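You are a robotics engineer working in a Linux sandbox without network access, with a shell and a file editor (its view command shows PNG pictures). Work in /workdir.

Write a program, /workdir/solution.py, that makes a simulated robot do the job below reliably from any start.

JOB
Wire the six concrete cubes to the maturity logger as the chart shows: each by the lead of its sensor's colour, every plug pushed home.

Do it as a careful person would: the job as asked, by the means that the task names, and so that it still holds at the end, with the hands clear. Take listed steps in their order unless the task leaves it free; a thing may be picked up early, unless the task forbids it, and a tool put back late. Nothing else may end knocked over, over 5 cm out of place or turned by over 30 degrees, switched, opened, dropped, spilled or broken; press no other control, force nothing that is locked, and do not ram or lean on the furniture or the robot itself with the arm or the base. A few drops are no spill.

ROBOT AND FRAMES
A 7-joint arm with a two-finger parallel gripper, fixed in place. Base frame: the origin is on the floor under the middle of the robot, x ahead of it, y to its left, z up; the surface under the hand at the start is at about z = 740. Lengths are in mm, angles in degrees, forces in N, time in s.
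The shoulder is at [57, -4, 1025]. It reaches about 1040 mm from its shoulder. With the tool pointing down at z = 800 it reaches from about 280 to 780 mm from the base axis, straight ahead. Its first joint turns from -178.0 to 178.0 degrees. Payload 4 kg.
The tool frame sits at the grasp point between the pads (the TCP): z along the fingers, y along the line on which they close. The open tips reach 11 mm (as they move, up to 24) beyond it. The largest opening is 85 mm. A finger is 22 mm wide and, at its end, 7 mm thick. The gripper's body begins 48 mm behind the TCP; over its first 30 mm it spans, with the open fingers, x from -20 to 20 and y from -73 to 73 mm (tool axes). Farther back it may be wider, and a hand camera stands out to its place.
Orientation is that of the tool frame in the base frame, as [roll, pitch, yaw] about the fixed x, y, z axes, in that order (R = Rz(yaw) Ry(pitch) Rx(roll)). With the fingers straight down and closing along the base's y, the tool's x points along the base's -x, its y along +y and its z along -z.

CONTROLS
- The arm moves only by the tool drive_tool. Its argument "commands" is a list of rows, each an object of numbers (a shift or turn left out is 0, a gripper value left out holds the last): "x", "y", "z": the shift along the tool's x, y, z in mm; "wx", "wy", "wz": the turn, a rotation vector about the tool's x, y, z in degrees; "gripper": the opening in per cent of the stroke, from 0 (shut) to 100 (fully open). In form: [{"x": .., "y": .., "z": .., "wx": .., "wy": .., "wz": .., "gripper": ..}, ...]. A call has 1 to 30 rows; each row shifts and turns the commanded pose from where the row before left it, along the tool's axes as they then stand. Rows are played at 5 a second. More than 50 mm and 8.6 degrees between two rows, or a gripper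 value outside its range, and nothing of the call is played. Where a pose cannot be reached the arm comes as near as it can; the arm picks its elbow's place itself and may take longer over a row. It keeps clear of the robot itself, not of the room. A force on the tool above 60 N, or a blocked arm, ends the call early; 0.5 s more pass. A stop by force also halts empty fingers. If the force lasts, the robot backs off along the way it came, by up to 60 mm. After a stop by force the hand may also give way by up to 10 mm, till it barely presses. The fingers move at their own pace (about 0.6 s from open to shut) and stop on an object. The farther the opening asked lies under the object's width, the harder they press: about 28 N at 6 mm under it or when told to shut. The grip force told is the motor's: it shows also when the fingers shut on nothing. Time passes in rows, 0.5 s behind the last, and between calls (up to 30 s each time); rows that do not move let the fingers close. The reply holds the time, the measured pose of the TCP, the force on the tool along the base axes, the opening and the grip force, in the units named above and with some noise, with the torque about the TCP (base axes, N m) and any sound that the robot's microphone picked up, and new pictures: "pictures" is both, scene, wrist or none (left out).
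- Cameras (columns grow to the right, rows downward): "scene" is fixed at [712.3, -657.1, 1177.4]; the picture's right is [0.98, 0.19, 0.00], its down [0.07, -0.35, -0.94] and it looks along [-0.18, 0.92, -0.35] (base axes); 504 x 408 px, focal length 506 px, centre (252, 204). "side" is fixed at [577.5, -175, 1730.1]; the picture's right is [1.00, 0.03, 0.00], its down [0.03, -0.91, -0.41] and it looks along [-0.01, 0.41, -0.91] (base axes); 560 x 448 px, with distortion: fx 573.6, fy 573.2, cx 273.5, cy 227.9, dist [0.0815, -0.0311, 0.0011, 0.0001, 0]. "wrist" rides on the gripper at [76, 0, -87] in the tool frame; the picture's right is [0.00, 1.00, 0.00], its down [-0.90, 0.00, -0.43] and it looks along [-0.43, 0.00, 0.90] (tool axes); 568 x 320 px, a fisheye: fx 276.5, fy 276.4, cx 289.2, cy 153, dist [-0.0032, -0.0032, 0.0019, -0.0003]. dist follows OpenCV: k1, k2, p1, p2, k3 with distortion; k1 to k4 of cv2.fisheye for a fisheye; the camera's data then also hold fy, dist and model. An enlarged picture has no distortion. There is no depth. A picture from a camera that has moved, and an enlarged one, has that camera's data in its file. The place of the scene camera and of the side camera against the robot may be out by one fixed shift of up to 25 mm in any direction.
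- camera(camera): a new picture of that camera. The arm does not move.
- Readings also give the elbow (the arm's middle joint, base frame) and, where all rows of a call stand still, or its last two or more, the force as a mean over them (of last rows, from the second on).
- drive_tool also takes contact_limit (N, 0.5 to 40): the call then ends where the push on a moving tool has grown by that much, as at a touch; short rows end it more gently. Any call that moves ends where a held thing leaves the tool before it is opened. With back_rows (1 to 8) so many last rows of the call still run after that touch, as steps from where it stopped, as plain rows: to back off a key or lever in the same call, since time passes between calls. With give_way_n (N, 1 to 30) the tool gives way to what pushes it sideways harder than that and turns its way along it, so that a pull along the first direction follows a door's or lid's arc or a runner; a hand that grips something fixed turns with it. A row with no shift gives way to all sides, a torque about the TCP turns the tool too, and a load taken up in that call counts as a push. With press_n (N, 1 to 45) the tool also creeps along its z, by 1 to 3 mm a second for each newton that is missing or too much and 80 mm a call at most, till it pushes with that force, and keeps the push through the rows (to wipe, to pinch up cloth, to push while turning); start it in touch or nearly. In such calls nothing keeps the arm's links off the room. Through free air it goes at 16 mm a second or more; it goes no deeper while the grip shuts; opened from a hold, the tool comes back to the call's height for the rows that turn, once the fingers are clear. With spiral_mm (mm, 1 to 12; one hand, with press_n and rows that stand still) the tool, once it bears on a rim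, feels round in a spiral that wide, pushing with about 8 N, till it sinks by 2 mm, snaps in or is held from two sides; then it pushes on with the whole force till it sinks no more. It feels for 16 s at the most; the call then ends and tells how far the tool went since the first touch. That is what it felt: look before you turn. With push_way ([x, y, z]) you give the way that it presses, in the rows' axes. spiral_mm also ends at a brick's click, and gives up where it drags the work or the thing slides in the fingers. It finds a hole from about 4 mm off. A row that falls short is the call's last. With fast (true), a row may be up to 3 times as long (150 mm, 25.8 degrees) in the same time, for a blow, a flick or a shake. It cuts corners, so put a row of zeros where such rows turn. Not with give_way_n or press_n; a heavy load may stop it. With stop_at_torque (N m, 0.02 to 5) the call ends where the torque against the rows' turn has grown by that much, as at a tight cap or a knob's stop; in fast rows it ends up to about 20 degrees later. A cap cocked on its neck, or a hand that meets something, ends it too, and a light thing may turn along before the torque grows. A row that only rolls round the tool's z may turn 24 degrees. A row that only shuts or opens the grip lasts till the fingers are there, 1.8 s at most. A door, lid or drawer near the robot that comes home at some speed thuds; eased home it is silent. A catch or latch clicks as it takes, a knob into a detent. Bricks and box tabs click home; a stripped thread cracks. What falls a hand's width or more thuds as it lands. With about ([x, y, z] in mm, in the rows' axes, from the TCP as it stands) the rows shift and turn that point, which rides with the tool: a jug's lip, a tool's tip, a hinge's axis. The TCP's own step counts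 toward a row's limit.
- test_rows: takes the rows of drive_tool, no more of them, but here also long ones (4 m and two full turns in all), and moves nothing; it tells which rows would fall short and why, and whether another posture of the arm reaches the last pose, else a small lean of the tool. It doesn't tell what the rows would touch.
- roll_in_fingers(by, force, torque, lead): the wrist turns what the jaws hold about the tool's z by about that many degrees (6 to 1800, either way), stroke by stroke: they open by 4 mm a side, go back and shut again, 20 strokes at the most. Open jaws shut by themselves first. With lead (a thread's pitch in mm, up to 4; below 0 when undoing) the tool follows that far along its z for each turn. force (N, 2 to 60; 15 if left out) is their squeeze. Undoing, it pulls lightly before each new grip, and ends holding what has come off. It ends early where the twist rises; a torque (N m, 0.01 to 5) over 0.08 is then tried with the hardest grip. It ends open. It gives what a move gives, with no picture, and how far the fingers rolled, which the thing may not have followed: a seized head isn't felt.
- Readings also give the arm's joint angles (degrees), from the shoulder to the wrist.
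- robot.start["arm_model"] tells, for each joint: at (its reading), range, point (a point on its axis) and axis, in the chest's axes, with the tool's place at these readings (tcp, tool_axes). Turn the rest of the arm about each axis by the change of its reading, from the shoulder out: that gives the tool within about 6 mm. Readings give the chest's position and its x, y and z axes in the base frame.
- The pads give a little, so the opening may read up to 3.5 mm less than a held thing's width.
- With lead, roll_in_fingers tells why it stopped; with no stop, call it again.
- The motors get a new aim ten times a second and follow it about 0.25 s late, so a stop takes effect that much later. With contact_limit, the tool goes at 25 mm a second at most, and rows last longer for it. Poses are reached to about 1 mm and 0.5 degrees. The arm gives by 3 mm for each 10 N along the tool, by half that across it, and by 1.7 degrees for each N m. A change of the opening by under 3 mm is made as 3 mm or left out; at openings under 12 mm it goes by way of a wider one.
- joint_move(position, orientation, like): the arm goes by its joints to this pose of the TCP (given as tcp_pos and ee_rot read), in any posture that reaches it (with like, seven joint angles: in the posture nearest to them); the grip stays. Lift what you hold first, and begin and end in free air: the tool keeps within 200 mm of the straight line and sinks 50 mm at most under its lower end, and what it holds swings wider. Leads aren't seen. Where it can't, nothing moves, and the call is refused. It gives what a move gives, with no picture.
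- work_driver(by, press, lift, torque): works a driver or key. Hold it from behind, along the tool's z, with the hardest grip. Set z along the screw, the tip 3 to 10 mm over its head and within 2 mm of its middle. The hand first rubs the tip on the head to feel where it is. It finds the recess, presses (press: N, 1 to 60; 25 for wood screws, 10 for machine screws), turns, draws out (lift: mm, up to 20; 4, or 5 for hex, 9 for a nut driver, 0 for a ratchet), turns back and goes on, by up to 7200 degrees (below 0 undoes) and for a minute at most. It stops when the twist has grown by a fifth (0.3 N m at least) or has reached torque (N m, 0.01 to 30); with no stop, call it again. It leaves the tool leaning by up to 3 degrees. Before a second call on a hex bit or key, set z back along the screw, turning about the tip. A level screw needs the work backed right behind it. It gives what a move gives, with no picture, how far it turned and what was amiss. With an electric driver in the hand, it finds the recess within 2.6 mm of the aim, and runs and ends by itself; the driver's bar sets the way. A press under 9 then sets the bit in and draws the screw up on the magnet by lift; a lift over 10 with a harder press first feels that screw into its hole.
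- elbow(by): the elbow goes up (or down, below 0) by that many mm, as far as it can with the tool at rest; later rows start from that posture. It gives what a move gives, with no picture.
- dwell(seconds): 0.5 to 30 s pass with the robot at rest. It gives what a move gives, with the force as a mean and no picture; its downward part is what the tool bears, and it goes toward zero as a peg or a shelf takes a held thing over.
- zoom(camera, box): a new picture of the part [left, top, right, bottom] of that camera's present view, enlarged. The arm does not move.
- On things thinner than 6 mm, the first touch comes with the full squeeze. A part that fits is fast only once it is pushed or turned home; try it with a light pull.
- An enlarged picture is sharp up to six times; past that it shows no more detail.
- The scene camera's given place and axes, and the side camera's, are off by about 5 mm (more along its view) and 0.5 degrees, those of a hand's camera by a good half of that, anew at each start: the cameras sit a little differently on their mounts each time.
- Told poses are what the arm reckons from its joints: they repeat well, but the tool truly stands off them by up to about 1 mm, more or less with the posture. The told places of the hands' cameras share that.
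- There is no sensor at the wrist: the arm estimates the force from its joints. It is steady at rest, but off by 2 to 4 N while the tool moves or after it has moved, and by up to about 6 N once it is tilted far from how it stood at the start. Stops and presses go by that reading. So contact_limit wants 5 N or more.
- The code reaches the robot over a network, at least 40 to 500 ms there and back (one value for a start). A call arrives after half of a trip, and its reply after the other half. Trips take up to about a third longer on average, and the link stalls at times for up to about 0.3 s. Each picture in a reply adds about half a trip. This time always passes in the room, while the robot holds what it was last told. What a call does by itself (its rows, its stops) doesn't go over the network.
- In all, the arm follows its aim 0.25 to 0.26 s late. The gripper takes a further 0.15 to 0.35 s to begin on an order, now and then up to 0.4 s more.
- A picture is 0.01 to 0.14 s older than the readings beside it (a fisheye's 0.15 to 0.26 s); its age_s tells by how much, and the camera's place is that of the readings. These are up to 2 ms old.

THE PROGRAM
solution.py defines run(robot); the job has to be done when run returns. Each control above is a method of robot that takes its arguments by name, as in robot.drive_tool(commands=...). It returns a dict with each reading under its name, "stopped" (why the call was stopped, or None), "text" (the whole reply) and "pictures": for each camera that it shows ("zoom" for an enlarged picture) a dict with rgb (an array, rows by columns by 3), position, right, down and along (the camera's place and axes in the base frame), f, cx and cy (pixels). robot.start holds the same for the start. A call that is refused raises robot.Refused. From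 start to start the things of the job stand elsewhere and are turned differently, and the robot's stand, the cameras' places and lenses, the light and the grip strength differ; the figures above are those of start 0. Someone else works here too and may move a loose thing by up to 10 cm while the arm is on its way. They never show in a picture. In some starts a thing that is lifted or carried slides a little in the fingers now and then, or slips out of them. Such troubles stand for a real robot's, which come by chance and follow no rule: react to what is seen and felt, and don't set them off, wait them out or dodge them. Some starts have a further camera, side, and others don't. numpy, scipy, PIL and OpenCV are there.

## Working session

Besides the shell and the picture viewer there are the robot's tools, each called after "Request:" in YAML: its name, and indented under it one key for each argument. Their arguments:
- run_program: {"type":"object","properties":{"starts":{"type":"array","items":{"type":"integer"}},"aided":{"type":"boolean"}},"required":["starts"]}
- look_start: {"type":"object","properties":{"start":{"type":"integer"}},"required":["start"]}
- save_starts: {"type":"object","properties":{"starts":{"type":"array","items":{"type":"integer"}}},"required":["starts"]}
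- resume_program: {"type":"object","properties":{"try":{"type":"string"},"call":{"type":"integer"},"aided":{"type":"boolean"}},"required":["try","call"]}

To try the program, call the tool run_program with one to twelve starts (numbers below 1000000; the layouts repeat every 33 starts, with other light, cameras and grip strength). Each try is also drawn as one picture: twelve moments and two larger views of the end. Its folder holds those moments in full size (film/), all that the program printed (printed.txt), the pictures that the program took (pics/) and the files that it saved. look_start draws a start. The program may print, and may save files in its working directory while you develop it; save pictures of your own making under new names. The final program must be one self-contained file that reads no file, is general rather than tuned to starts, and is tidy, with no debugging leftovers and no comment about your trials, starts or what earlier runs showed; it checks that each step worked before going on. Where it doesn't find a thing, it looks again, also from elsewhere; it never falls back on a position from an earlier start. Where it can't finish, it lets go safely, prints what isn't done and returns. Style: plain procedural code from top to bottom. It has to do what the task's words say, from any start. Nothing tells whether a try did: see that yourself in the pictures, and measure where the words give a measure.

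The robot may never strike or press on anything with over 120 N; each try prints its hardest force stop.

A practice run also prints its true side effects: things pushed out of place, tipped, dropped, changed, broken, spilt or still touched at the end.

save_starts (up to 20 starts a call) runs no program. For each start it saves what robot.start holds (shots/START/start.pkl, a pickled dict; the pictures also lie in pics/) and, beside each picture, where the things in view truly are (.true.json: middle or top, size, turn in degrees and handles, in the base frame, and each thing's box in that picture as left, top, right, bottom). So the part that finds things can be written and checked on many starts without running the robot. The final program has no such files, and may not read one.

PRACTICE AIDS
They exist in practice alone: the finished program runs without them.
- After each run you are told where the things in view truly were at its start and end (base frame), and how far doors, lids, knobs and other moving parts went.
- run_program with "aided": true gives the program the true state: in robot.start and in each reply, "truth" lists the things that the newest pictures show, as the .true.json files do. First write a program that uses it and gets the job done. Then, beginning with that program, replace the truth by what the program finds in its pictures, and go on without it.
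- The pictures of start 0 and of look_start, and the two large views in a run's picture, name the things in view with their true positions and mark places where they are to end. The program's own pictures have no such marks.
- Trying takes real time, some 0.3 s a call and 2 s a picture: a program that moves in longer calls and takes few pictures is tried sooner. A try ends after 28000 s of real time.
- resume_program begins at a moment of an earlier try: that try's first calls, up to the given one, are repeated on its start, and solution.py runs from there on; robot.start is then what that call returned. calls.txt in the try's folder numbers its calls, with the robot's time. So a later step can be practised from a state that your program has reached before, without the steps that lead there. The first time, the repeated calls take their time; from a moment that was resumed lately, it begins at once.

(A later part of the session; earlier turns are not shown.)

```bash
cd /workdir; cat dev/p1*.py dev/p2*.py dev/p3*.py
```

```text
"""Wire six concrete cubes to the maturity logger as its chart shows."""
from itertools import product

import cv2
import numpy as np
from scipy.optimize import least_squares, linear_sum_assignment, minimize
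from scipy.spatial.distance import cdist
from scipy.spatial.transform import Rotation

# Sizes of the things on the bench, in mm.
BENCH_Z = 740.0
LOGGER_TOP = BENCH_Z + 51.3
CUBE_SIDE = 100.0
CUBE_TOP = BENCH_Z + CUBE_SIDE
SENSOR_TOP = CUBE_TOP + 15.3
SENSOR_RADIUS = 18.7
RING_RADIUS = 8.7
HOLE_RADIUS = 2.3
SOCKET_PITCH = 33.0
PLUG_RADIUS = 6.0
PLUG_Z = BENCH_Z + PLUG_RADIUS
BOOT_RADIUS = 3.8
BOOT_END, BARREL_BACK, BARREL_FRONT, PIN_TIP = -26.0, -18.0, 12.0, 26.0  # from the plug's middle
CHART_SIZE = (430.0, 305.0)
CHART_LEAN = 30.0
CHART_ROWS = 229.0 - 32.8 * np.arange(6)
SWATCH_COLUMN, SWATCH_SIZE, DIGIT_COLUMN = -64.0, (60.0, 18.0), 127.0
UP = np.array([0.0, 0.0, 1.0])
POST = (np.array([-90.0, 200.0, 1000.0]), np.eye(3), np.array([50.0, 50.0, 1000.0]))  # on the robot's stand
BENCH = (UP * BENCH_Z / 2, np.eye(3), np.array([2000.0, 2000.0, BENCH_Z / 2]))

# The hand, in mm and degrees.
CAMERA_PLACE = np.array([76.0, 0.0, -87.0])
PAD_HALF, PAD_END = 11.0, 23.1
PAD_CORNER = np.array([PAD_HALF, 0.0, PAD_END])
OPENING, LOOSE_OPENING = 24.0, 16.0
PICK_TILT = 50.0
HOVER = 55.0
CARRY_HEIGHT = 870.0
POKES = [(0, 0), (2, 0), (-2, 0), (1, 2), (-1, -2), (1, -2), (-1, 2), (4, 0), (-4, 0), (3, 2), (-3, -2), (3, -2), (-3, 2),
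         (6, 0), (-6, 0), (0, 4), (0, -4)]  # where to feel for a hole: along the hand's facing and across it
PUSHES = [(18, 0, 0), (30, 0, 0), (36, 0, 0), (38, -3, 0), (40, 3, 0), (42, 0, -3), (44, 0, 3), (46, -5, 0), (48, 5, 0),
          (50, 0, -5), (50, 0, 5), (52, 0, 0)]  # forces in N on a plug: down, along the hand's facing and across it
GIVE = 0.45  # mm that the arm gives for each N
SWIVELS, FLIPS = np.tile(np.arange(-60, 61, 15.0), 2), np.repeat([0, 180], 9)  # the arm's postures for one pose
ROUGH_HAND = np.array([(10, 0, 22, 22), (0, 25, 0, 24), (0, -25, 0, 24), (0, 48, -50, 26), (0, -48, -50, 26), (0, 0, -60, 35),
                       (-35, 0, -88, 26), (78, 0, -88, 22), (58, 0, -150, 40), (0, 0, -125, 44), (0, 0, -185, 44),
                       (0, 0, -245, 44), (0, 0, -310, 60)], float)  # balls [x, y, z, radius] that cover the hand

# Views in which to look for plugs: along the row, away from the robot, the camera's distance and the least score.
SEARCH_VIEWS = [(0, 175, 380, 0.5), (-180, 200, 330, 0.5), (180, 200, 330, 0.5), (0, 220, 300, 0.33), (0, 100, 280, 0.33),
                (-260, 160, 330, 0.33), (260, 160, 330, 0.33), (-420, 160, 330, 0.4), (420, 160, 330, 0.4)]

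# Each lead colour's hue, how far that may be off, and the saturation under which it isn't that colour.
HUES = {"red": (2, 10, 0.35), "yellow": (56, 11, 0.36), "green": (130, 28, 0.25),
        "blue": (214, 18, 0.3), "purple": (277, 24, 0.25)}
COLOURS = [*HUES, "white"]

# The digits 1 to 6 as pen strokes.
DIGITS = [[(1, 4), (5, 1), (5, 15), (1, 15), (9, 15)],
          [(1, 4), (3, 1), (7, 1), (9, 4), (8, 7), (2, 12), (1, 15), (9, 15)],
          [(1, 4), (3, 1), (7, 1), (9, 4), (5, 8), (9, 11), (7, 15), (3, 15), (1, 12)],
          [(7, 15), (7, 1), (1, 11), (9, 11)],
          [(8, 1), (2, 1), (1, 8), (5, 6), (9, 9), (8, 14), (4, 15), (1, 13)],
          [(9, 3), (6, 1), (2, 3), (1, 10), (3, 15), (7, 15), (9, 11), (7, 7), (1, 9)]]


# ---------------------------------------------------------------- geometry

def wrap(degrees):
    return (degrees + 180.0) % 360.0 - 180.0


def heading(vector):
    vector = np.asarray(vector, float)
    return np.degrees(np.arctan2(vector[..., 1], vector[..., 0]))


def level(degrees):
    """The horizontal unit vector with this heading."""
    angle = np.radians(degrees)
    return np.stack([np.cos(angle), np.sin(angle), np.zeros_like(angle)], -1)


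def hand_axes(pose):
    """The tool's axes for poses [x, y, z, facing, tilt, roll].

    The camera's side of the hand points to the heading 'facing'; 'tilt' swings the
    fingers towards that heading and 'roll' leans the hand sideways about it.
    """
    pose = np.asarray(pose, float)
    angles = np.stack([pose[..., 3], pose[..., 5], -pose[..., 4]], -1)
    return Rotation.from_euler("ZXY", angles, degrees=True).as_matrix() * [1, -1, -1]


def pose_with(point, place, facing, tilt, roll=0.0):
    """The poses that put a point given in the tool's frame at a place."""
    angles = np.stack(np.broadcast_arrays(facing, tilt, roll), -1).astype(float)
    pose = np.concatenate([np.zeros_like(angles), angles], -1)
    pose[..., :3] = place - (hand_axes(pose) @ np.asarray(point, float)[..., None])[..., 0]
    return pose


def shifted(pose, by):
    pose = np.array(pose, float)
    pose[..., :3] += by
    return pose


def pose_from(place, axes):
    angles = Rotation.from_matrix(axes * [1, -1, -1]).as_euler("ZXY", degrees=True)
    return np.concatenate([place, angles[..., [0, 2, 1]] * [1, -1, 1]], -1)


def present_pose(job):
    reading = job["reading"]
    return pose_from(reading["tcp_pos"], Rotation.from_euler("xyz", reading["ee_rot"], degrees=True).as_matrix())


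def in_base(poses, points):
    """Where points given in the tool's frame are, for each pose."""
    return poses[..., None, :3] + np.asarray(points, float) @ np.swapaxes(hand_axes(poses), -1, -2)


def combinations(*choices):
    """Every combination of the choices, as one flat array for each."""
    return [values.ravel().astype(float) for values in np.meshgrid(*choices)]


def to_bench(job, points):
    """Base frame to bench frame: along the row of sockets, away from the robot, up."""
    return (np.asarray(points, float) - job["origin"]) @ job["bench"]


def from_bench(job, points):
    return np.asarray(points, float) @ job["bench"].T + job["origin"]


# ---------------------------------------------------------------- pictures

def camera_axes(picture):
    return np.array([picture["right"], picture["down"], picture["along"]], float).T


def project(picture, points):
    """The pixels at which points show."""
    seen = (np.asarray(points, float) - picture["position"]) @ camera_axes(picture)
    off_axis = np.maximum(np.hypot(seen[..., 0], seen[..., 1]), 1e-9)
    if picture.get("model") == "fisheye":
        scale = np.arctan2(off_axis, seen[..., 2]) / off_axis
    else:
        scale = 1 / np.maximum(seen[..., 2], 1e-3)
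    return seen[..., :2] * (scale * picture["f"])[..., None] + [picture["cx"], picture["cy"]]


def sight_lines(picture, pixels):
    flat = (np.asarray(pixels, float) - [picture["cx"], picture["cy"]]) / picture["f"]
    if picture.get("model") == "fisheye":
        angle = np.maximum(np.linalg.norm(flat, axis=-1, keepdims=True), 1e-9)
        lines = np.concatenate([flat * np.sin(angle) / angle, np.cos(angle)], -1)
    else:
        lines = np.concatenate([flat, np.ones_like(flat[..., :1])], -1)
    lines = lines @ camera_axes(picture).T
    return lines / np.linalg.norm(lines, axis=-1, keepdims=True)


def at_height(picture, pixels, z):
    """The points at height z that show at these pixels."""
    lines = sight_lines(picture, pixels)
    return picture["position"] + lines * (z - picture["position"][2]) / lines[..., 2:]


def sample(picture, points, image=None):
    """The picture's colours at a grid of points; NaN outside the picture."""
    pixels = (project(picture, points) - 0.5).astype(np.float32)
    image = picture["rgb"] if image is None else image
    return cv2.remap(image.astype(np.float32), pixels[..., 0], pixels[..., 1], cv2.INTER_LINEAR,
                     borderMode=cv2.BORDER_CONSTANT, borderValue=(np.nan,) * 4)


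def plane_grid(centre, right, down, half_width, half_height, step):
    """A grid of points on a plane, in rows and columns like a picture of it."""
    across = np.arange(-round(half_width / step), round(half_width / step) + 1) * step
    along = np.arange(-round(half_height / step), round(half_height / step) + 1) * step
    return centre + across[None, :, None] * right + along[:, None, None] * down


def top_grid(centre, half, step, facing=0.0):
    return plane_grid(centre, level(facing), level(facing - 90), half, half, step)


def corrected(picture, error):
    """The picture with the hand camera's mounting error taken out."""
    axes = camera_axes(picture)
    turned = axes @ Rotation.from_rotvec(error[3:], degrees=True).as_matrix()
    return dict(picture, position=np.array(picture["position"]) + axes @ error[:3],
                right=turned[:, 0], down=turned[:, 1], along=turned[:, 2])


def close_up(job, centre, radius):
    """An enlarged picture, by the hand camera, of a ball round a place."""
    note(job, job["robot"].dwell(seconds=0.5))
    lens, pose = job["lens"], present_pose(job)
    axes = hand_axes(pose)
    in_tool = (np.asarray(centre, float) - pose[:3]) @ axes
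    column, row = project(lens, in_tool)
    half = lens["f"] * np.arctan(radius / np.linalg.norm(in_tool - lens["position"]))
    height, width = lens["rgb"].shape[:2]
    half = min(max(half, 30.0), height / 2)
    column, row = np.clip(column, half, width - half), np.clip(row, half, height - half)
    box = [float(v) for v in (column - half, row - half, column + half, row + half)]
    picture = job["robot"].zoom(camera="wrist", box=box)["pictures"]["zoom"]
    keep(job, picture)  # DEV
    return corrected(picture, job["camera error"])


def lens_in_tool(job):
    """The hand camera's plain picture, with its place and axes in the tool's frame."""
    picture, pose = job["reading"]["pictures"]["wrist"], present_pose(job)
    axes = hand_axes(pose)
    lens = dict(picture, position=(np.array(picture["position"]) - pose[:3]) @ axes)
    for name in ("right", "down", "along"):
        lens[name] = np.array(picture[name]) @ axes
    return lens


# ---------------------------------------------------------------- reach and room

def arm_sizes(start):
    model = start["arm_model"]
    points = np.array(model["point"]) + start["chest position"]
    tcp = np.array(model["tcp"]) + start["chest position"]
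    return {"shoulder": np.array([points[0, 0], points[0, 1], points[1, 2]]),
            "upper": np.linalg.norm(points[3] - points[1]),
            "fore": np.linalg.norm(points[5] - points[3]),
            "hand": np.linalg.norm(tcp - points[5]),
            "range": np.array(model["range"])}


def turned(axis, angles):
    """The matrices of turns about the y or z axis."""
    cos, sin = np.cos(np.radians(angles)), np.sin(np.radians(angles))
    one, nil = np.ones_like(cos), np.zeros_like(cos)
    rows = [[cos, nil, sin], [nil, one, nil], [-sin, nil, cos]] if axis == "y" else [[cos, -sin, nil], [sin, cos, nil], [nil, nil, one]]
    return np.moveaxis(np.array(rows), (0, 1), (-2, -1))


def ball_joint(axes):
    """The angles about z, y and z that give these axes."""
    return np.degrees([np.arctan2(axes[..., 1, 2], axes[..., 0, 2]), np.arccos(np.clip(axes[..., 2, 2], -1, 1)),
                       np.arctan2(axes[..., 2, 1], -axes[..., 2, 0])])


def postures(job, poses):
    """For each pose and each posture of elbow and wrist: the joint angles, and their least distance from a limit."""
    arm, poses = job["arm"], np.atleast_2d(poses)[:, None]
    axes = hand_axes(poses[:, 0])[:, None]
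    wrist = poses[..., :3] - arm["hand"] * axes[..., 2] - arm["shoulder"]
    span, upper, fore = np.linalg.norm(wrist, axis=-1), arm["upper"], arm["fore"]
    bend = np.arccos(np.clip((span ** 2 - upper ** 2 - fore ** 2) / (2 * upper * fore), -1, 1))
    rise, bend = np.degrees([np.arctan2(fore * np.sin(bend), upper + fore * np.cos(bend)), bend])
    upper_axes = (turned("z", heading(wrist)) @ turned("y", np.degrees(np.arccos(wrist[..., 2] / span)))
                  @ turned("z", SWIVELS) @ turned("y", -rise))
    swing, lean, twist = ball_joint(upper_axes)
    back = np.abs(wrap(swing - heading(wrist))) > 90
    roll, flex, spin = ball_joint(np.swapaxes(upper_axes @ turned("y", bend), -1, -2) @ axes * [-1, -1, 1])
    joints = np.stack([wrap(swing + 180 * back), np.where(back, -lean, lean), wrap(180 * back - twist), bend + 0 * twist,
                       wrap(FLIPS - roll), np.where(FLIPS, -flex, flex), wrap(FLIPS - spin)], -1)
    spare = np.minimum(joints - arm["range"][:, 0], arm["range"][:, 1] - joints).min(-1)
    elbow_room = room_for((arm["shoulder"] + upper * upper_axes[..., 2])[..., None, :], 110, job["walls"])
    return joints, np.minimum.reduce([spare, joints[..., 3] - 15, flex - 10, elbow_room / 4 + 2])


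def spare_along(job, stages):
    """For each posture, the least distance from a limit while the hand passes through a few stages, each a set of poses."""
    joints, spares = zip(*[postures(job, poses) for poses in stages])
    jumps = np.ptp(joints, axis=0).max(-1) > 90
    return np.minimum(np.min(spares, 0), 20) - 0.06 * np.abs(SWIVELS) - 20 * jumps


def spare_at(job, poses, heights=(0.0,)):
    """For each pose and posture, the least distance from a limit while the hand rises by these heights."""
    return spare_along(job, [shifted(poses, UP * height) for height in heights])


def poses_at(job, joints):
    """The poses that rows of joint angles give."""
    arm = job["arm"]
    upper = Rotation.from_euler("ZYZ", joints[:, :3] * [1, 1, -1], degrees=True)
    fore = upper * Rotation.from_euler("Y", joints[:, 3:4], degrees=True)
    axes = (fore * Rotation.from_euler("ZYZ", joints[:, 4:] * [-1, 1, -1], degrees=True)).as_matrix() * [-1, -1, 1]
    wrist = arm["shoulder"] + arm["upper"] * upper.apply(UP) + arm["fore"] * fore.apply(UP)
    return pose_from(wrist + arm["hand"] * axes[:, :, 2], axes)


def hand_balls(opening):
    """Balls [x, y, z, radius] in the tool's frame that cover the hand."""
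    inner = opening / 2
    balls = [(x, inner + 3.5, z, 3.5) for x in (-7.5, 0, 7.5) for z in (19.5, 12, 4, -4, -11)]
    balls += [(x, inner + 10, z, 4) for x in (-6, 6) for z in (13, 4, -5)]
    for part in np.linspace(0, 1, 6):
        balls += [(x, (inner + 20) * (1 - part) + 61 * part, -20 - 42 * part, 7) for x in (-8, 8)]
        balls += [(x, (inner + 6) * (1 - part) + 14 * part, -20 - 45 * part, 7) for x in (-13, 13)]
    balls += [(0, 45, -70, 14), (0, 22, -72, 20)]
    balls += [(-45, 9, z, 11) for z in (-74, -86, -98)] + [(60, 30, -154, 20)]
    balls += [(x, -y, z, radius) for x, y, z, radius in balls]
    balls += [(80, 0, -84, 19), (55, 0, -99, 10), (60, 0, -154, 20)]
    balls += [(27 * np.cos(a), 27 * np.sin(a), -94, 11) for a in np.arange(12) * np.pi / 6]
    balls += [(0, 0, z, 42) for z in range(-125, -280, -30)] + [(0, 0, -310, 60)]
    return np.array(balls, float)


def block(centre, facing, size, lean=0.0):
    """An obstacle: a box with its middle, its axes and half its size."""
    axes = Rotation.from_euler("ZX", [facing, -lean], degrees=True).as_matrix()
    return np.asarray(centre, float), axes, np.asarray(size, float) / 2


def room_for(points, radii, blocks):
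    """The least gap between each set of balls and the obstacles."""
< truncated lines 321-450 >
...ps = np.nonzero((by_flip < np.minimum(totals, totals.min() + 200)))[0]
        if len(flips):
            flips = flips[room_between(job, joints[twin[flips]], joints[flips], 7) > 25]
        ways[flips], totals[flips] = ways[twin[flips]], by_flip[flips]
        ways = np.concatenate([ways, joints[:, None]], 1)
    best = totals.reshape(len(lift), -1).argmin(0) * len(FLIPS) + np.arange(len(FLIPS))
    return totals[best], ways[best]


def corners_of(job, way):
    """As few of a way's postures as keep the hand near it, and as clear, when the joints move evenly between them."""
    way = np.vstack([np.linspace(one, other, int(np.abs(other - one).max() / 40) + 2)[:-1]
                     for one, other in zip(way, way[1:]) if np.any(one != other)] + [way[-1:]])
    poses, first, corners = poses_at(job, way), 0, []
    room = np.minimum(rough_room(job, poses), 30)
    while first < len(way) - 1:
        for last in range(len(way) - 1, first, -1):
            passed = poses_at(job, np.linspace(way[first], way[last], 30))
            gaps = cdist(passed[:, :3], np.vstack(np.linspace(poses[first:last, :3], poses[first + 1:last + 1, :3], 6)))
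            if max(gaps.min(0).max(), gaps.min(1).max()) < 25 and np.abs(way[last] - way[first]).max() < 130:
                if np.all(rough_room(job, passed) > room[first + gaps.argmin(1) % (last - first)] - 12):
                    break
        corners.append(way[last])
        first = last
    return corners


def ways_to(job, start, starts, start_costs, goal, with_lead, least_height, onward):
    """For each posture above a goal, the cost of the best way there and its joint angles.

    With a lead in tow, the hand keeps behind the row of sockets and turns the shorter way, where that can be done.
    """
    turn, found = wrap(goal[3] - start[3]), []
    other_turn = turn - np.copysign(360, turn)
    choices = [(turn, 130, 0), (turn, 80, 40), (other_turn, 130, 100), (turn, 0, 150)] if with_lead else [(turn, 0, 0), (other_turn, 0, 10)]
    for turn, berth, toll in choices:
        if all(costs.min() > toll + 30 for costs, _ in found):
            found.append(route(job, starts, start_costs + toll, stages_between(job, start, goal, turn, berth), least_height, onward))
    best = np.argmin([costs for costs, _ in found], 0)
    return np.min([costs for costs, _ in found], 0), [found[choice][1][posture] for posture, choice in enumerate(best)]


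def move_joints(job, joints, halvings=4):
    """Move the joints evenly to these angles, in shorter pieces where the robot finds no way; True if it got there."""
    pose = poses_at(job, joints[None])[0]
    angles = Rotation.from_matrix(hand_axes(pose)).as_euler("xyz", degrees=True)
    try:
        reading = job["robot"].joint_move(position=pose[:3].tolist(), orientation=angles.tolist(), like=joints.tolist())
    except job["robot"].Refused:
        if halvings == 0: log(job, "  REFUSED", pose, joints, np.round(job["reading"]["joint angles"]))  # DEV
        halfway = (job["reading"]["joint angles"] + joints) / 2
        return halvings > 0 and move_joints(job, halfway, halvings - 1) and move_joints(job, joints, halvings - 1)
    if np.abs(reading["joint angles"] - joints).max() > 35: log(job, "  OFF", np.round(reading["joint angles"]), joints.round())  # DEV
    if np.linalg.norm(reading["wrist_force"]) > 12: log(job, "  FORCE", np.round(reading["wrist_force"]), to_bench(job, pose[:3]).round() if "bench" in job else "")  # DEV
    return not note(job, reading)["stopped"]


def travel(job, goal, least_height=830.0, onward=0.0, later_costs=0.0):
    """Go up, over and down to a pose from which the hand is to go so far on down; True if it got there."""
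    costs, ways = ways_to(job, present_pose(job), [job["reading"]["joint angles"]], np.zeros(1), goal, holding(job), least_height, onward)
    way = ways[np.argmin(costs + later_costs)]
    log(job, "  way", costs.min(), np.min(costs + later_costs), "n", len(corners_of(job, way)), "turn", wrap(np.diff(poses_at(job, way)[:, 3])).sum(), "flips", int((np.abs(np.diff(way[:, 4])) > 170).sum()), "top", poses_at(job, way)[:, 2].max(), "q", way[-1].round())  # DEV
    for joints in corners_of(job, way):
        if not move_joints(job, joints) and job["reading"]["stopped"]:
            log(job, "  STOPPED", job["reading"]["stopped"])  # DEV
            return False
    if np.linalg.norm(present_pose(job)[:2] - goal[:2]) > 40:
        return False
    if miss(job, goal) > 2 and not go(job, goal):
        log(job, "  DOWN", job["reading"]["stopped"])  # DEV
        return False
    if miss(job, goal) > 5: log(job, "  MISS", present_pose(job) - goal, job["reading"]["wrist_force"])  # DEV
    return miss(job, goal) < 10


def holding(job):
    return 8 < job["reading"]["gripper_width"] and job["reading"]["gripper_force"] > 5


def look_at(job, target, distance, radius, slope=0.0, facing=None):
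    """A picture of a place from about this distance and slope off the vertical."""
    facing = heading(target - job["arm"]["shoulder"]) if facing is None else facing
    turn, lean, farther = combinations(np.arange(-90, 91, 15), np.arange(-30, 46, 5), [0, 40, 80, 140])
    aim = CAMERA_PLACE + (distance + farther)[:, None] * [-np.sin(np.radians(18)), 0, np.cos(np.radians(18))]
    poses = pose_with(aim, target, facing + turn, slope + lean + 18)
    cost = np.abs(lean) + 0.1 * np.abs(turn) + 0.15 * farther + 20 * np.maximum(6 - spare_at(job, poses).max(1), 0)
    cost += 5 * np.maximum(30 - hand_room(job, poses, 85, job["cables"].values()), 0)
    if miss(job, poses[cost.argmin()]) > 5:
        travel(job, poses[cost.argmin()])
    if job["reading"]["gripper_width"] < 80:
        set_fingers(job, 85)
    return close_up(job, target, radius)


# ---------------------------------------------------------------- seeing the logger

def orange_places(pictures):
    """Places where the pictures show the logger's orange, the largest patch first."""
    found = []
    for picture in pictures:
        hsv = cv2.cvtColor(cv2.GaussianBlur(picture["rgb"], (3, 3), 0), cv2.COLOR_RGB2HSV)
        mask = cv2.morphologyEx(cv2.inRange(hsv, (8, 150, 60), (20, 255, 255)), cv2.MORPH_OPEN, np.ones((3, 3)))
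        count, _, stats, middles = cv2.connectedComponentsWithStats(mask)
        for i in range(1, count):
            if sight_lines(picture, middles[i])[2] < -0.1:
                place = at_height(picture, middles[i], (BENCH_Z + LOGGER_TOP) / 2)
                area = stats[i, cv2.CC_STAT_AREA] * (np.linalg.norm(place - picture["position"]) / picture["f"]) ** 2
                if 250 < np.hypot(*place[:2]) < 850:
                    found.append((area, place))
    return [place for _, place in sorted(found, key=lambda item: -item[0])]


def socket_row(picture, near, half, angles):
    """The best match for six white rings in a row: its score, middle and heading."""
    grid = top_grid(np.array([*near[:2], LOGGER_TOP]), half, 1.0)
    grey = np.nan_to_num(sample(picture, grid).mean(2))
    radius = np.hypot(*np.mgrid[-13:14, -13:14])
    ring = cv2.GaussianBlur(((radius > 2.5) & (radius < RING_RADIUS)).astype(np.float32), (0, 0), 0.8)
    match = np.pad(cv2.matchTemplate(grey, ring, cv2.TM_CCOEFF_NORMED), 13)
    match = cv2.dilate(np.clip(match, 0, 1), np.ones((3, 3)))
    best = (0.0, near, 0.0)
    for angle in angles:
        steps = np.round((np.arange(6)[:, None] - 2.5) * SOCKET_PITCH * level(-angle)[[1, 0]]).astype(int)
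        score = np.mean([np.roll(match, step, (0, 1)) for step in steps], 0)
        if score.max() > best[0]:
            best = (score.max(), grid.reshape(-1, 3)[score.argmax()], angle)
    return best


def fit_circle(picture, near, radius, leeway):
    """A level circular edge of about this radius: its middle, its radius and the share of it seen."""
    spokes = level(np.arange(0, 360, 5.0))
    step = 0.15
    centre = np.array(near, float)
    for band in (leeway, leeway / 2, 1.2):
        radii = radius + np.arange(-band, band + step, step)
        colours = sample(picture, centre + spokes[:, None] * radii[None, :, None])
        colours = cv2.GaussianBlur(colours, (9, 1), 1.5)
        edges = np.nan_to_num(np.linalg.norm(np.gradient(colours, axis=1), axis=2))
        clear = edges.max(1) > max(1.0, 0.2 * np.percentile(edges.max(1), 80))
        if clear.sum() < 20:
            return centre, radius, 0.0
        points = spokes[clear, :2] * radii[edges.argmax(1)][clear, None]
        fit = least_squares(lambda c: np.linalg.norm(points - c[:2], axis=1) - c[2], [0, 0, radius],
                            loss="cauchy", f_scale=0.25)
        centre[:2] += fit.x[:2]
    return centre, fit.x[2], np.sum(np.abs(fit.fun) < 0.4) / len(spokes)


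def socket_places(middle, angle):
    return middle + (np.arange(6)[:, None] - 2.5) * SOCKET_PITCH * level(angle)


def ring_sighting(picture, middle, angle):
    """Which of the logger's rings show clearly, and at which pixels."""
    score, seen, _ = socket_row(picture, middle, 110, [angle])
    guess = seen if score > 0.6 and np.linalg.norm(seen - middle) < 15 else middle
    fits = [fit_circle(picture, place, RING_RADIUS, 4) for place in socket_places(guess, angle)]
    clear = [k for k, (_, radius, share) in enumerate(fits) if share > 0.6 and abs(radius - RING_RADIUS) < 0.7]
    return picture, clear, project(picture, np.array([fit[0] for fit in fits]))[clear]


def fit_logger(sightings, middle, angle):
    """The hand camera's mounting error and the logger's middle and heading, from several views."""
    def misfit(unknown):
        places = socket_places(unknown[6:9], unknown[9])
        errors = [unknown[:3] / [3, 3, 5], unknown[3:6] / 0.25, [(unknown[8] - LOGGER_TOP) / 0.1]]
        for picture, clear, pixels in sightings:
            if clear:
                scale = np.linalg.norm(middle - picture["position"]) / picture["f"]
                off = (project(corrected(picture, unknown[:6]), places[clear]) - pixels) * scale
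                errors += [off.mean(0) / 0.6, 2 * np.arcsinh((off - off.mean(0)).ravel() / 0.3)]
        return np.concatenate(errors)

    fit = least_squares(misfit, np.r_[np.zeros(6), middle, angle])
    return fit.x[:6], fit.x[6:9], fit.x[9]


# ---------------------------------------------------------------- colours and outlines

def ramp(value, low, high):
    return np.clip((value - low) / (high - low), 0, 1)


def colour_shares(rgb, usual):
    """How much each pixel looks like each lead colour, and like black; 'usual' is the bench's brightness."""
    hue, saturation, value = np.moveaxis(cv2.cvtColor(rgb.astype(np.float32), cv2.COLOR_RGB2HSV), -1, 0)
    lit = ramp(value / usual, 0.3, 0.45)
    shares = {name: lit * ramp(np.abs(wrap(hue - own)), width + 8, width) * ramp(saturation, pale, pale + 0.12)
              for name, (own, width, pale) in HUES.items()}
    shares["white"] = ramp(saturation, 0.17, 0.09) * ramp(value / usual, 0.7, 0.9)
    shares["black"] = ramp(value / usual, 0.62, 0.42) * ramp(saturation, 0.55, 0.4)
    return shares


def edge_directions(colours):
    """For each pixel the doubled angle of its edge, as a complex number of size 1 where the edge is clear."""
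    colours = cv2.GaussianBlur(np.log(colours + 20), (0, 0), 0.8)
    slope = np.nan_to_num(np.gradient(colours, axis=1) - 1j * np.gradient(colours, axis=0))
    return (slope ** 2).sum(2) / ((np.abs(slope) ** 2).sum(2) + 6e-4)


def outline_match(edges, outline, normals):
    """How well an outline, given in pixels to the right and up, fits at each pixel."""
    reach = int(np.abs(outline).max()) + 2
    kernel = np.zeros((2 * reach + 1,) * 2, complex)
    columns, rows = np.round(outline[:, :2] * [1, -1]).astype(int).T + reach
    np.add.at(kernel, (rows, columns), np.exp(2j * np.radians(normals)) / len(outline))
    return (cv2.filter2D(edges.real.copy(), -1, kernel.real.copy(), borderType=cv2.BORDER_CONSTANT)
            + cv2.filter2D(edges.imag.copy(), -1, kernel.imag.copy(), borderType=cv2.BORDER_CONSTANT))


def peaks(score, least, apart):
    """The rows and columns of a map's peaks, the highest first."""
    score = score.astype(np.float32)
    rows, columns = np.nonzero((score >= cv2.dilate(score, np.ones((apart, apart)))) & (score > least))
    order = np.argsort(-score[rows, columns])
    return rows[order], columns[order]


# ---------------------------------------------------------------- seeing the cubes

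def sensors_in(picture, near, half):
    """The sensors round a place: discs with a dark hole. Each has its score, place and colour."""
    grid = top_grid(np.array([*near[:2], SENSOR_TOP]), half, 1.0)
    colours = sample(picture, grid)
    around = np.arange(0, 360, 3.0)
    disc = outline_match(edge_directions(colours), SENSOR_RADIUS * level(around), around)
    value = np.nan_to_num(colours.max(2))
    hole = 1 - cv2.erode(value, np.ones((5, 5))) / (cv2.blur(value, (17, 17)) + 1)
    score = disc * (0.6 + 0.4 * ramp(hole, 0.1, 0.35))
    found = []
    for row, column in zip(*peaks(score, 0.4, 41)):
        face = grid[row, column] + level(around)[:, None] * np.arange(8, 16)[:, None]
        rgb = np.nanmedian(sample(picture, face), (0, 1))
        found.append({"score": score[row, column], "place": grid[row, column], "rgb": rgb})
    return found


def colour_misfits(rgb):
    """How far a colour is from each lead colour."""
    hue, saturation, _ = cv2.cvtColor(np.float32([[rgb]]), cv2.COLOR_RGB2HSV)[0, 0]
    misfits = {name: abs(wrap(hue - own)) / 30 + 2 * ramp(saturation, 0.25, 0.05) for name, (own, _, _) in HUES.items()}
    misfits["white"] = 8 * saturation
    return np.array([misfits[name] for name in COLOURS])


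def cube_under(picture, sensor, angle):
    """The obstacle that the cube under a sensor makes, found by the edges of its top."""
    grid = top_grid(np.array([*sensor[:2], CUBE_TOP]), 95, 1.0)
    edges = edge_directions(sample(picture, grid))
    best = (-1.0, None, None)
    for facing in angle + np.arange(-44, 45, 2.0):
        normals = np.repeat(facing + np.arange(4) * 90, 45)
        outline = CUBE_SIDE / 2 * level(normals) + np.tile(np.arange(-44, 45, 2), 4)[:, None] * level(normals + 90)
        score = outline_match(edges, outline, normals)[75:116, 75:116]
        if score.max() > best[0]:
            best = (score.max(), grid[75:116, 75:116].reshape(-1, 3)[score.argmax()], facing)
    return block(best[1] - UP * CUBE_SIDE / 2, best[2], [CUBE_SIDE] * 3)


def hole_near(picture, near, leeway):
    """The socket's dark hole near a place, and how well it matches."""
    step, reach = 0.2, 35
    grid = top_grid(near, leeway + reach * step, step)
    value = np.nan_to_num(sample(picture, grid).max(2))
    dark = np.hypot(*np.mgrid[-reach:reach + 1, -reach:reach + 1]) * step < HOLE_RADIUS
    match = cv2.matchTemplate(-value, cv2.GaussianBlur(dark.astype(np.float32), (0, 0), 2), cv2.TM_CCOEFF_NORMED)
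    return grid[reach:-reach, reach:-reach].reshape(-1, 3)[match.argmax()], match.max()
```

```bash
cd /workdir; sed -n 315,455p dev/p1_core.py
```

```text
    axes = Rotation.from_euler("ZX", [facing, -lean], degrees=True).as_matrix()
    return np.asarray(centre, float), axes, np.asarray(size, float) / 2


def room_for(points, radii, blocks):
    """The least gap between each set of balls and the obstacles."""
    gap = np.full(points.shape[:-2], np.inf)
    for centre, axes, half in blocks:
        beyond = np.abs((points - centre) @ axes) - half
        distance = np.linalg.norm(np.maximum(beyond, 0), axis=-1) + np.minimum(beyond.max(-1), 0)
        gap = np.minimum(gap, (distance - radii).min(-1))
    return gap


def hand_room(job, poses, opening, more=()):
    """For each pose, the hand's gap to the things on the bench and to the bench itself."""
    balls = hand_balls(opening)
    points = in_base(np.atleast_2d(poses), balls[:, :3])
    gap = room_for(points, balls[:, 3], [*job["obstacles"].values(), *more])
    behind_pads = balls[:, 2] < -15
    above_bench = (points[:, behind_pads, 2] - balls[behind_pads, 3]).min(1) - BENCH_Z
    return np.minimum(gap, above_bench)


def rough_room(job, poses):
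    """For each pose, roughly the hand's gap to the bench, the things on it and the leads that stand up from them."""
    return room_for(in_base(poses, ROUGH_HAND[:, :3]), ROUGH_HAND[:, 3], [*job["obstacles"].values(), *job["cables"].values(), BENCH])


def room_between(job, ones, others, count):
    """The hand's least gap while the joints move evenly from each of some postures to each of the others."""
    return rough_room(job, poses_at(job, np.linspace(ones, others, count).reshape(-1, 7))).reshape(count, -1).min(0)


def bench_block(job, low, high):
    """An obstacle between two corners given in the bench's frame."""
    return block(from_bench(job, np.add(low, high) / 2), job["angle"], np.subtract(high, low))


# ---------------------------------------------------------------- moving

def note(job, reading):
    job["reading"] = reading
    job["clicks"] += str(reading.get("heard")).count("snap")
    return reading


def line_of_poses(start, goal, step):
    change = goal - start
    change[3] = wrap(change[3])
    count = max(np.linalg.norm(change[:3]) / step, (np.linalg.norm(change[3:5]) + abs(change[5])) / 7.5, 1)
    return start + np.linspace(0, 1, int(np.ceil(count)) + 1)[1:, None] * change


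def rows_through(start, poses):
    poses = np.vstack([start, poses])
    axes = hand_axes(poses)
    back = axes[:-1].transpose(0, 2, 1)
    shifts = (back @ np.diff(poses[:, :3], axis=0)[:, :, None])[:, :, 0]
    turns = Rotation.from_matrix(back @ axes[1:]).as_rotvec(degrees=True)
    return [dict(zip(("x", "y", "z", "wx", "wy", "wz"), map(float, row))) for row in np.c_[shifts, turns]]


def miss(job, goal):
    """How far the hand is from poses, with a degree counted as 2 mm."""
    pose = present_pose(job)
    angle = Rotation.from_matrix(hand_axes(pose).T @ hand_axes(goal)).magnitude()
    return np.linalg.norm(pose[:3] - goal[..., :3], axis=-1) + 2 * np.degrees(angle)


def go(job, *goals, opening=None, step=40.0, **options):
    """Drive in straight lines through poses; True if nothing stopped the arm. A hand that feels its way ends at ease."""
    starts = [present_pose(job), *goals]
    rows = rows_through(starts[0], np.vstack([line_of_poses(*ends, step) for ends in zip(starts, goals)])) + [{"x": 0.0}]
    if opening is not None:
        rows[0]["gripper"] = float(opening / 0.85)
    for first in range(0, len(rows), 30):
        if note(job, job["robot"].drive_tool(commands=rows[first:first + 30], **options))["stopped"]:
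            return False
    if "contact_limit" in options and 1.5 < miss(job, goals[-1]) < 30:
        note(job, job["robot"].drive_tool(commands=rows_through(goals[-1], line_of_poses(goals[-1], present_pose(job), 20))))
    return True


def set_fingers(job, opening):
    rows = [{"gripper": float(opening / 0.85)}, {"x": 0.0}, {"x": 0.0}]
    return note(job, job["robot"].drive_tool(commands=rows))["gripper_width"]


def stages_between(job, start, goal, turn, berth):
    """Poses on the way to a goal.

    With a berth, an end at the row of sockets is passed that far behind the row, and the hand turns before it leaves the
    logger's back, where a lead hangs slack and can't wind round it.
    """
    legs = [[start], [np.r_[goal[:3], start[3] + turn, goal[4:]]]]
    if berth:
        ends = to_bench(job, [start[:3], goal[:3]])
        middle = np.clip(min(ends[:, 0], key=abs), -80, 80)
        for leg, (along, away, z) in zip(legs, ends):
            if away < berth - 30:
                places = [[along + np.clip((middle - along) / 3, -60, 60), berth, z], [middle, berth + 30, z]]
                leg += [np.r_[place, leg[0][3:]] for place in from_bench(job, places)]
    corners = legs[0] + legs[1][::-1]
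    counts = [int(max(np.linalg.norm(change[:2]) / 45, np.abs(change[3:]).max() / 14)) + 2 for change in np.diff(corners, axis=0)]
    return np.vstack([np.linspace(*ends, count)[:-1] for *ends, count in zip(corners, corners[1:], counts)] + corners[-1:])


def route(job, starts, start_costs, stages, least_height, onward):
    """The cheapest ways from some postures through stages to above the last one: for each posture there, its cost and way.

    Each stage may be raised, tilted or moved in or out, and the wrist may flip at it where the hand has room to swing.
    """
    lift, tilt, outward = combinations([0, 35, 70, 110, 160, 220], [0, -20, 20, -40, 40], [0, -50, 50, -110])
    aside = 0.04 * np.abs(tilt) + 0.03 * np.abs(outward)
    twin = np.roll(np.arange(len(lift) * len(FLIPS)).reshape(len(lift), -1), len(FLIPS) // 2, 1).ravel()
    ways, totals = np.array(starts, float)[:, None], np.array(start_costs, float)
    for number, stage in enumerate(stages):
        poses = shifted(np.tile(stage, (len(lift), 1)), outward[:, None] * level(heading(stage[:3] - job["arm"]["shoulder"])))
        poses[:, 2], poses[:, 4] = np.maximum(stage[2], least_height + lift), stage[4] + tilt
        joints, spare = postures(job, poses)
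        room = rough_room(job, poses)
        costs = np.maximum(25 - room, 0) + 3 * np.maximum(8 - room, 0) + 0.015 * lift + aside * (30 if number == 0 else 1)
        costs = costs[:, None] + 0.01 * np.abs(SWIVELS)
        if number == len(stages) - 1:
            spare = np.minimum(spare, spare_at(job, stage, [0, -onward]))
            jumps = np.abs(joints - postures(job, stage)[0]).max(-1) > 90
            costs += np.maximum(14 - spare, 0) + 5000 * (jumps | (aside[:, None] > 0))
        costs, joints = (costs + np.maximum(7 - spare, 0) + 200 * np.maximum(2 - spare, 0)).ravel(), joints.reshape(-1, 7)

        alive = totals < totals.min() + 200
        sums = totals[alive, None] + cdist(ways[alive, -1], joints, "sqeuclidean") / 400
        ways, totals = np.concatenate([ways[alive][sums.argmin(0)], joints[:, None]], 1), sums.min(0) + costs
        spin = np.abs((joints - joints[twin]) @ [0, 0, 0, 0, 1, 0, 1])
        by_flip = totals[twin] + costs + 25 + joints[:, 5] ** 2 / 40 + spin / 3
        flips = np.nonzero((by_flip < np.minimum(totals, totals.min() + 200)))[0]
        if len(flips):
            flips = flips[room_between(job, joints[twin[flips]], joints[flips], 7) > 25]
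        ways[flips], totals[flips] = ways[twin[flips]], by_flip[flips]
        ways = np.concatenate([ways, joints[:, None]], 1)
    best = totals.reshape(len(lift), -1).argmin(0) * len(FLIPS) + np.arange(len(FLIPS))
```

```bash
cd /workdir; cat dev/p4*.py dev/p5*.py dev/p6*.py dev/p9*.py
```

```text
# ---------------------------------------------------------------- reading the chart

def oblongs(mask):
    """The left and right ends, in pixels, of the three largest oblong patches in a mask."""
    mask = cv2.morphologyEx(mask.astype(np.uint8), cv2.MORPH_OPEN, np.ones((7, 7)))
    found = []
    for outline in sorted(cv2.findContours(mask, cv2.RETR_EXTERNAL, cv2.CHAIN_APPROX_NONE)[0], key=len, reverse=True):
        box = cv2.minAreaRect(outline)
        if cv2.contourArea(outline) > 0.7 * np.prod(box[1]) and 2 < max(box[1]) / min(box[1]) < 7:
            corners = np.array(sorted(cv2.boxPoints(box).tolist())) + 0.5
            found.append(corners.reshape(2, 2, 2).mean(1))
    return found[:3]


def swatches_in(picture):
    """The chart's coloured swatches, top row first: one oblong of each colour, in a close column."""
    shares = colour_shares(picture["rgb"], np.median(picture["rgb"].max(2)))
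    columns = [np.array(column) for column in product(*[oblongs(shares[name] > 0.5) for name in HUES])]
    if not columns:
        return []
    column = min(columns, key=lambda ends: ends[:, :, 0].std(0).sum() + 0.2 * ends[:, :, 1].std(0).sum())
    return sorted(zip(HUES, column), key=lambda item: item[1][:, 1].mean())


def on_chart(stand, right, up):
    """Points on the chart, whose lower edge has its middle and heading in 'stand'."""
    axes = Rotation.from_euler("ZX", [stand[2], -CHART_LEAN], degrees=True).as_matrix()
    right, up = np.broadcast_arrays(right, up)
    return np.array([stand[0], stand[1], BENCH_Z]) + right[..., None] * axes[:, 0] + up[..., None] * axes[:, 2]


def glyph(ink):
    """A mask of a digit, cut to its outline and brought to a common size."""
    left, top, width, height = cv2.boundingRect(ink)
    cut = cv2.resize(ink[top:top + height, left:left + width].astype(np.float32), (16, 24), interpolation=cv2.INTER_AREA)
    cut = cv2.GaussianBlur(cut, (0, 0), 1.0)
    return (cut - cut.mean()).ravel() / (cut.std() * np.sqrt(cut.size) + 1e-9)


def read_chart(picture, angle):
    """Each colour's channel and where the chart stands; None if it doesn't read clearly."""
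    swatches = swatches_in(picture)
    if not swatches:
        return None
    pixels = np.array([ends for _, ends in swatches])
    ends = SWATCH_COLUMN + np.array([-0.5, 0.5]) * SWATCH_SIZE[0]
    guess = [*at_height(picture, pixels[-1, 0], BENCH_Z + CHART_ROWS[-1])[:2], angle]
    fits = [least_squares(lambda stand: (project(picture, on_chart(stand, ends, np.delete(CHART_ROWS, gap)[:, None]))
                                         - pixels).ravel(), guess) for gap in range(6)]
    white_row = int(np.argmin([fit.cost for fit in fits]))
    stand, names = fits[white_row].x, [name for name, _ in swatches]
    names.insert(white_row, "white")

    glyphs = []
    for height in CHART_ROWS:
        cell = on_chart(stand, DIGIT_COLUMN + np.arange(-40, 40, 0.5), height - np.arange(-24, 24, 0.5)[:, None])
        grey = np.nan_to_num(sample(picture, cell).mean(2))
        ink = (grey < (np.median(grey) + np.percentile(grey, 1)) / 2).astype(np.uint8)
        _, labels, stats, middles = cv2.connectedComponentsWithStats(ink)
        tall = [i for i in range(1, len(stats)) if 32 < stats[i, cv2.CC_STAT_HEIGHT] < 70]
        if not tall:
            return None
        glyphs.append(glyph((labels == min(tall, key=lambda i: np.linalg.norm(middles[i] - [80, 48]))).astype(np.uint8)))
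    drawn = [glyph(cv2.polylines(np.zeros((110, 80), np.uint8), [np.int32(pen) * 5 + 12], False, 1, 13)) for pen in DIGITS]
    likeness = np.array(glyphs) @ np.array(drawn).T
    rows, digits = linear_sum_assignment(-likeness)
    if likeness[rows, digits].min() < 0.6 or fits[white_row].cost > 200:
        return None
    return {name: int(digit) + 1 for name, digit in zip(names, digits)}, stand


# ---------------------------------------------------------------- seeing the plugs

def patch(back, front, inner, outer):
    """Points [along, across] on both sides of a plug's axis."""
    across = np.arange(inner, outer + 0.1)
    return np.stack(np.meshgrid(np.arange(back, front + 0.1), np.r_[-across, across]), -1).reshape(-1, 2)


PLUG_PATTERN = {"barrel": patch(BARREL_BACK + 1, BARREL_FRONT - 1, 0.5, 5),
                "beside": np.vstack([patch(BARREL_BACK, BARREL_FRONT, 7, 9), patch(BARREL_FRONT + 1, BARREL_FRONT + 4, 3, 7),
                                     patch(BARREL_BACK - 4, BARREL_BACK - 1, 0.5, 7)]),
                "boot": patch(BOOT_END + 2, BARREL_BACK - 1, 0.5, 2),
                "beside boot": patch(BOOT_END, BARREL_BACK - 2, 6, 8)}


def plug_score(mean_over, own, black):
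    """How much like a plug something is, from the means of two maps over the parts of the pattern."""
    body = mean_over(own, "barrel") - mean_over(own, "beside")
    boot = mean_over(black, "boot") - 0.6 * mean_over(black, "beside boot")
    return body * (0.5 + 0.5 * np.clip(boot, 0, 1))


def shares_of(picture):
    return colour_shares(picture["rgb"], np.percentile(picture["rgb"].max(2), 65))


def score_at(picture, own, black, place, pin):
    """The score for a plug at a place, with its pin along a direction."""
    across = np.cross(pin, place - picture["position"])
    axes = np.array([pin, across / np.linalg.norm(across)])
    return plug_score(lambda image, part: np.nan_to_num(sample(picture, place + PLUG_PATTERN[part][None] @ axes, image)).mean(),
                      own, black)


def plugs_in(picture, colour, near, half):
    """The plugs of a colour that lie level round a place, the clearest first."""
    shares = shares_of(picture)
    grid = top_grid(near, half, 1.0)
    own, black = (np.nan_to_num(sample(picture, grid, shares[name])) for name in (colour, "black"))
    headings = np.arange(0, 360, 10.0)
    scores = []
    for way in headings:
        def mean_over(image, part):
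            columns, rows = np.round(PLUG_PATTERN[part] @ level(np.array([way, way + 90]))[:, :2] * [1, -1]).astype(int).T + 28
            kernel = np.zeros((57, 57), np.float32)
            np.add.at(kernel, (rows, columns), 1 / len(rows))
            return cv2.filter2D(image, -1, kernel, borderType=cv2.BORDER_CONSTANT)
        scores.append(plug_score(mean_over, own, black))

    found = []
    for row, column in list(zip(*peaks(np.max(scores, 0), 0.2, 15)))[:5]:
        start = np.array([*grid[row, column, :2], headings[np.argmax([score[row, column] for score in scores])]])
        fit = minimize(lambda p: -score_at(picture, shares[colour], shares["black"], np.array([*p[:2], near[2]]), level(p[2])),
                       start, method="Nelder-Mead",
                       options={"initial_simplex": start + np.diag([1.0, 1.0, 4.0, 0.0])[:, :3], "xatol": 0.1, "fatol": 0.01})
        found.append({"colour": colour, "score": -fit.fun, "place": np.array([*fit.x[:2], near[2]]), "heading": fit.x[2]})
    return sorted(found, key=lambda plug: -plug["score"])


def grip_seen(picture, pose, held):
    """How a plug sits in the fingers now, by its barrel's two rims: it may have slid along or swung between the pads."""
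    slide, swing = combinations(np.arange(-16, 12.1, 0.2), np.arange(-24, 24.1))
    pins = Rotation.from_euler("y", swing[:, None], degrees=True).apply(held["pin"])
    middles = held["middle"] - 9 * held["pin"] + (9 + slide[:, None]) * pins
    colours = cv2.GaussianBlur(np.log(picture["rgb"] + np.float32(20)), (0, 0), 1.2)
    edges = np.sqrt(np.linalg.norm(np.gradient(colours, axis=0), axis=2))
    around = np.radians(np.arange(-50, 51, 10))[:, None]
    arcs = np.sin(around) * [0, 1, 0] + np.cos(around) * np.cross([0, 1, 0], pins)[:, None]

    def edge_at(along, radius):
        rims = (middles + along * pins)[:, None] + radius * arcs
        return np.nan_to_num(sample(picture, rims @ hand_axes(pose).T + pose[:3], edges)).mean(1)

    score = (edge_at(BARREL_FRONT - 0.3, PLUG_RADIUS) - edge_at(BARREL_FRONT - 2.5, PLUG_RADIUS) / 2
             + edge_at(BARREL_BACK + 0.9, BOOT_RADIUS) - edge_at(BARREL_BACK + 4, PLUG_RADIUS) / 2)
    best = np.argmax(score - 0.004 * np.abs(slide) - 0.004 * np.abs(swing))
    held["fit"] = (round(slide[best], 1), round(swing[best]), round(score[best], 2))  # DEV
    if score[best] < 0.62:
        return held
    if abs(swing[best]) < 6:
        return dict(held, middle=held["middle"] + slide[best] * held["pin"])
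    return dict(held, middle=middles[best], pin=pins[best])


# ---------------------------------------------------------------- the survey

def find_logger(job):
    """Find the logger, set the bench's frame by it and measure the hand camera's mounting error."""
    around = [520 * level(way) + UP * LOGGER_TOP for way in (0.0, 35.0, -35.0, 70.0, -70.0)]
    for place in orange_places(job["robot"].start["pictures"].values())[:3] + around:
        place = place + 50 * level(heading(place))
        score, middle, angle = socket_row(look_at(job, place, 380, 300), place, 260, np.arange(0, 180, 1.5))
        if score > 0.7:
            break
    else:
        return False
    if level(angle + 90) @ (middle - job["arm"]["shoulder"]) < 0:
        angle += 180
    place_logger(job, middle, angle)
    bearing = heading(middle - job["arm"]["shoulder"])
    views = ((0, 0, 330), (-100, 0, 230), (-50, -20, 240), (0, 35, 260), (50, -20, 240), (100, 0, 230))
    sightings = [ring_sighting(look_at(job, middle, distance, 110, slope, bearing + turn), middle, angle)
                 for turn, slope, distance in views]
    job["camera error"], middle, angle = fit_logger(sightings, middle, angle)
    place_logger(job, middle, angle)
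    log(job, "logger", score, middle, angle, job["camera error"], [len(s[1]) for s in sightings], to_bench(job, job["arm"]["shoulder"]))  # DEV
    return True


def place_logger(job, middle, angle):
    job.update(origin=middle * [1, 1, 0], angle=angle, bench=np.c_[level(angle), level(angle + 90), UP])
    job["obstacles"].update(logger=bench_block(job, [-106, -50, BENCH_Z], [106, 50, LOGGER_TOP]),
                            feet=bench_block(job, [-12, -70, BENCH_Z], [12, 70, BENCH_Z + 7]),
                            wall=bench_block(job, [-900, -900, 0], [-610, 900, 2000]))
    job["walls"] = [POST, job["obstacles"]["wall"]]
    job["obstacles"]["cubes"] = bench_block(job, [-520, -60, BENCH_Z], [520, 70, SENSOR_TOP])


def place_cube(job, colour, picture, sensor):
    job["sensors"][colour] = hole_near(picture, sensor, 4)[0]
    job["obstacles"][colour, "cube"] = cube_under(picture, job["sensors"][colour], job["angle"])
    job["obstacles"][colour, "sensor"] = block(job["sensors"][colour] - 8 * UP, job["angle"], [34, 34, 16])


def find_cubes(job):
    """Find the six sensors, tell their colours apart and note where their cubes stand."""
    seen = []
    for along, away, slope in ((-300, 10, 0), (300, 10, 0), (-220, 30, 20), (220, 30, 20), (-420, 60, 10), (420, 60, 10)):
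        place = from_bench(job, [along, away, SENSOR_TOP])
        picture = look_at(job, place, 320, 220, slope, job["angle"] + 90)
        for sensor in sensors_in(picture, place, 240):
            if sensor["score"] > 0.55 and hole_near(picture, sensor["place"], 4)[1] > 0.8:
                if all(np.linalg.norm(sensor["place"] - other["place"]) > 50 for other in seen):
                    seen.append(dict(sensor, picture=picture))
        if len(seen) >= 6:
            seen = sorted(seen, key=lambda sensor: -sensor["score"])[:6]
            for sensor, colour in zip(*linear_sum_assignment([colour_misfits(sensor["rgb"]) for sensor in seen])):
                place_cube(job, COLOURS[colour], seen[sensor]["picture"], seen[sensor]["place"])
            del job["obstacles"]["cubes"]
            log(job, "cubes", {c: to_bench(job, p)[:2].round().tolist() for c, p in job["sensors"].items()})  # DEV
            return True
    return False


def find_cube_again(job, colour):
    """Look for a sensor round the place where it last stood."""
    place = job["sensors"][colour]
    for slope in (0, 25):
        picture = look_at(job, place, 300, 190, slope, job["angle"] + 90)
        for sensor in sensors_in(picture, place, 150):
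            if sensor["score"] > 0.45 and COLOURS[colour_misfits(sensor["rgb"]).argmin()] == colour:
                log(job, " cube again", sensor["score"], sensor["place"] - place)  # DEV
                place_cube(job, colour, picture, sensor["place"])
                return


def find_chart(job):
    """Read the chart and note where it stands."""
    for along, distance, slope in ((0, 440, 55), (-120, 400, 60), (120, 400, 60), (0, 550, 50), (0, 360, 65)):
        place = from_bench(job, [along, 410, BENCH_Z + 130])
        found = read_chart(look_at(job, place, distance, 280, slope, job["angle"] + 90), job["angle"])
        if found:
            job["channels"], stand = found
            centre = on_chart(stand, 0.0, CHART_SIZE[1] / 2)
            job["obstacles"]["chart"] = block(centre + 40 * level(stand[2] + 90) - 23 * UP, stand[2],
                                              [CHART_SIZE[0] + 10, 100, CHART_SIZE[1] + 10], CHART_LEAN)
            log(job, "chart", job["channels"], to_bench(job, [*stand[:2], 0]))  # DEV
            return True
    return False


def log(job, *items):
    def short(v):
        if isinstance(v, (float, np.floating)): return '%.2f' % v
        if isinstance(v, np.ndarray): return str(np.round(v, 1).tolist())
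        return str(v).replace('np.float64', '').replace('np.float32', '')
    with open('log.txt', 'a') as f:
        print('%.0f #%d' % (job['reading']['t'], job.get('n', 0)), *map(short, items), file=f)


def keep(job, picture):
    import pickle
    job['n'] = job.get('n', 0) + 1
    meta = {k: v for k, v in picture.items() if k != 'rgb'}
    state = {k: v for k, v in job.items() if k not in ('robot', 'reading', 'lens', 'clutter')}
    with open('meta.pkl', 'ab') as f:
        pickle.dump((job['n'], meta, present_pose(job), state), f)


def moved_cubes(job, picture, along):
    out = {}
    for colour, place in job["first"].items():
        if abs(to_bench(job, place)[0] - along) < 180:
            found = [s for s in sensors_in(picture, place, 90) if np.linalg.norm(s["place"] - place) < 80]
            out[colour[0]] = round(np.linalg.norm(found[0]["place"] - place)) if found else None
    return out
```

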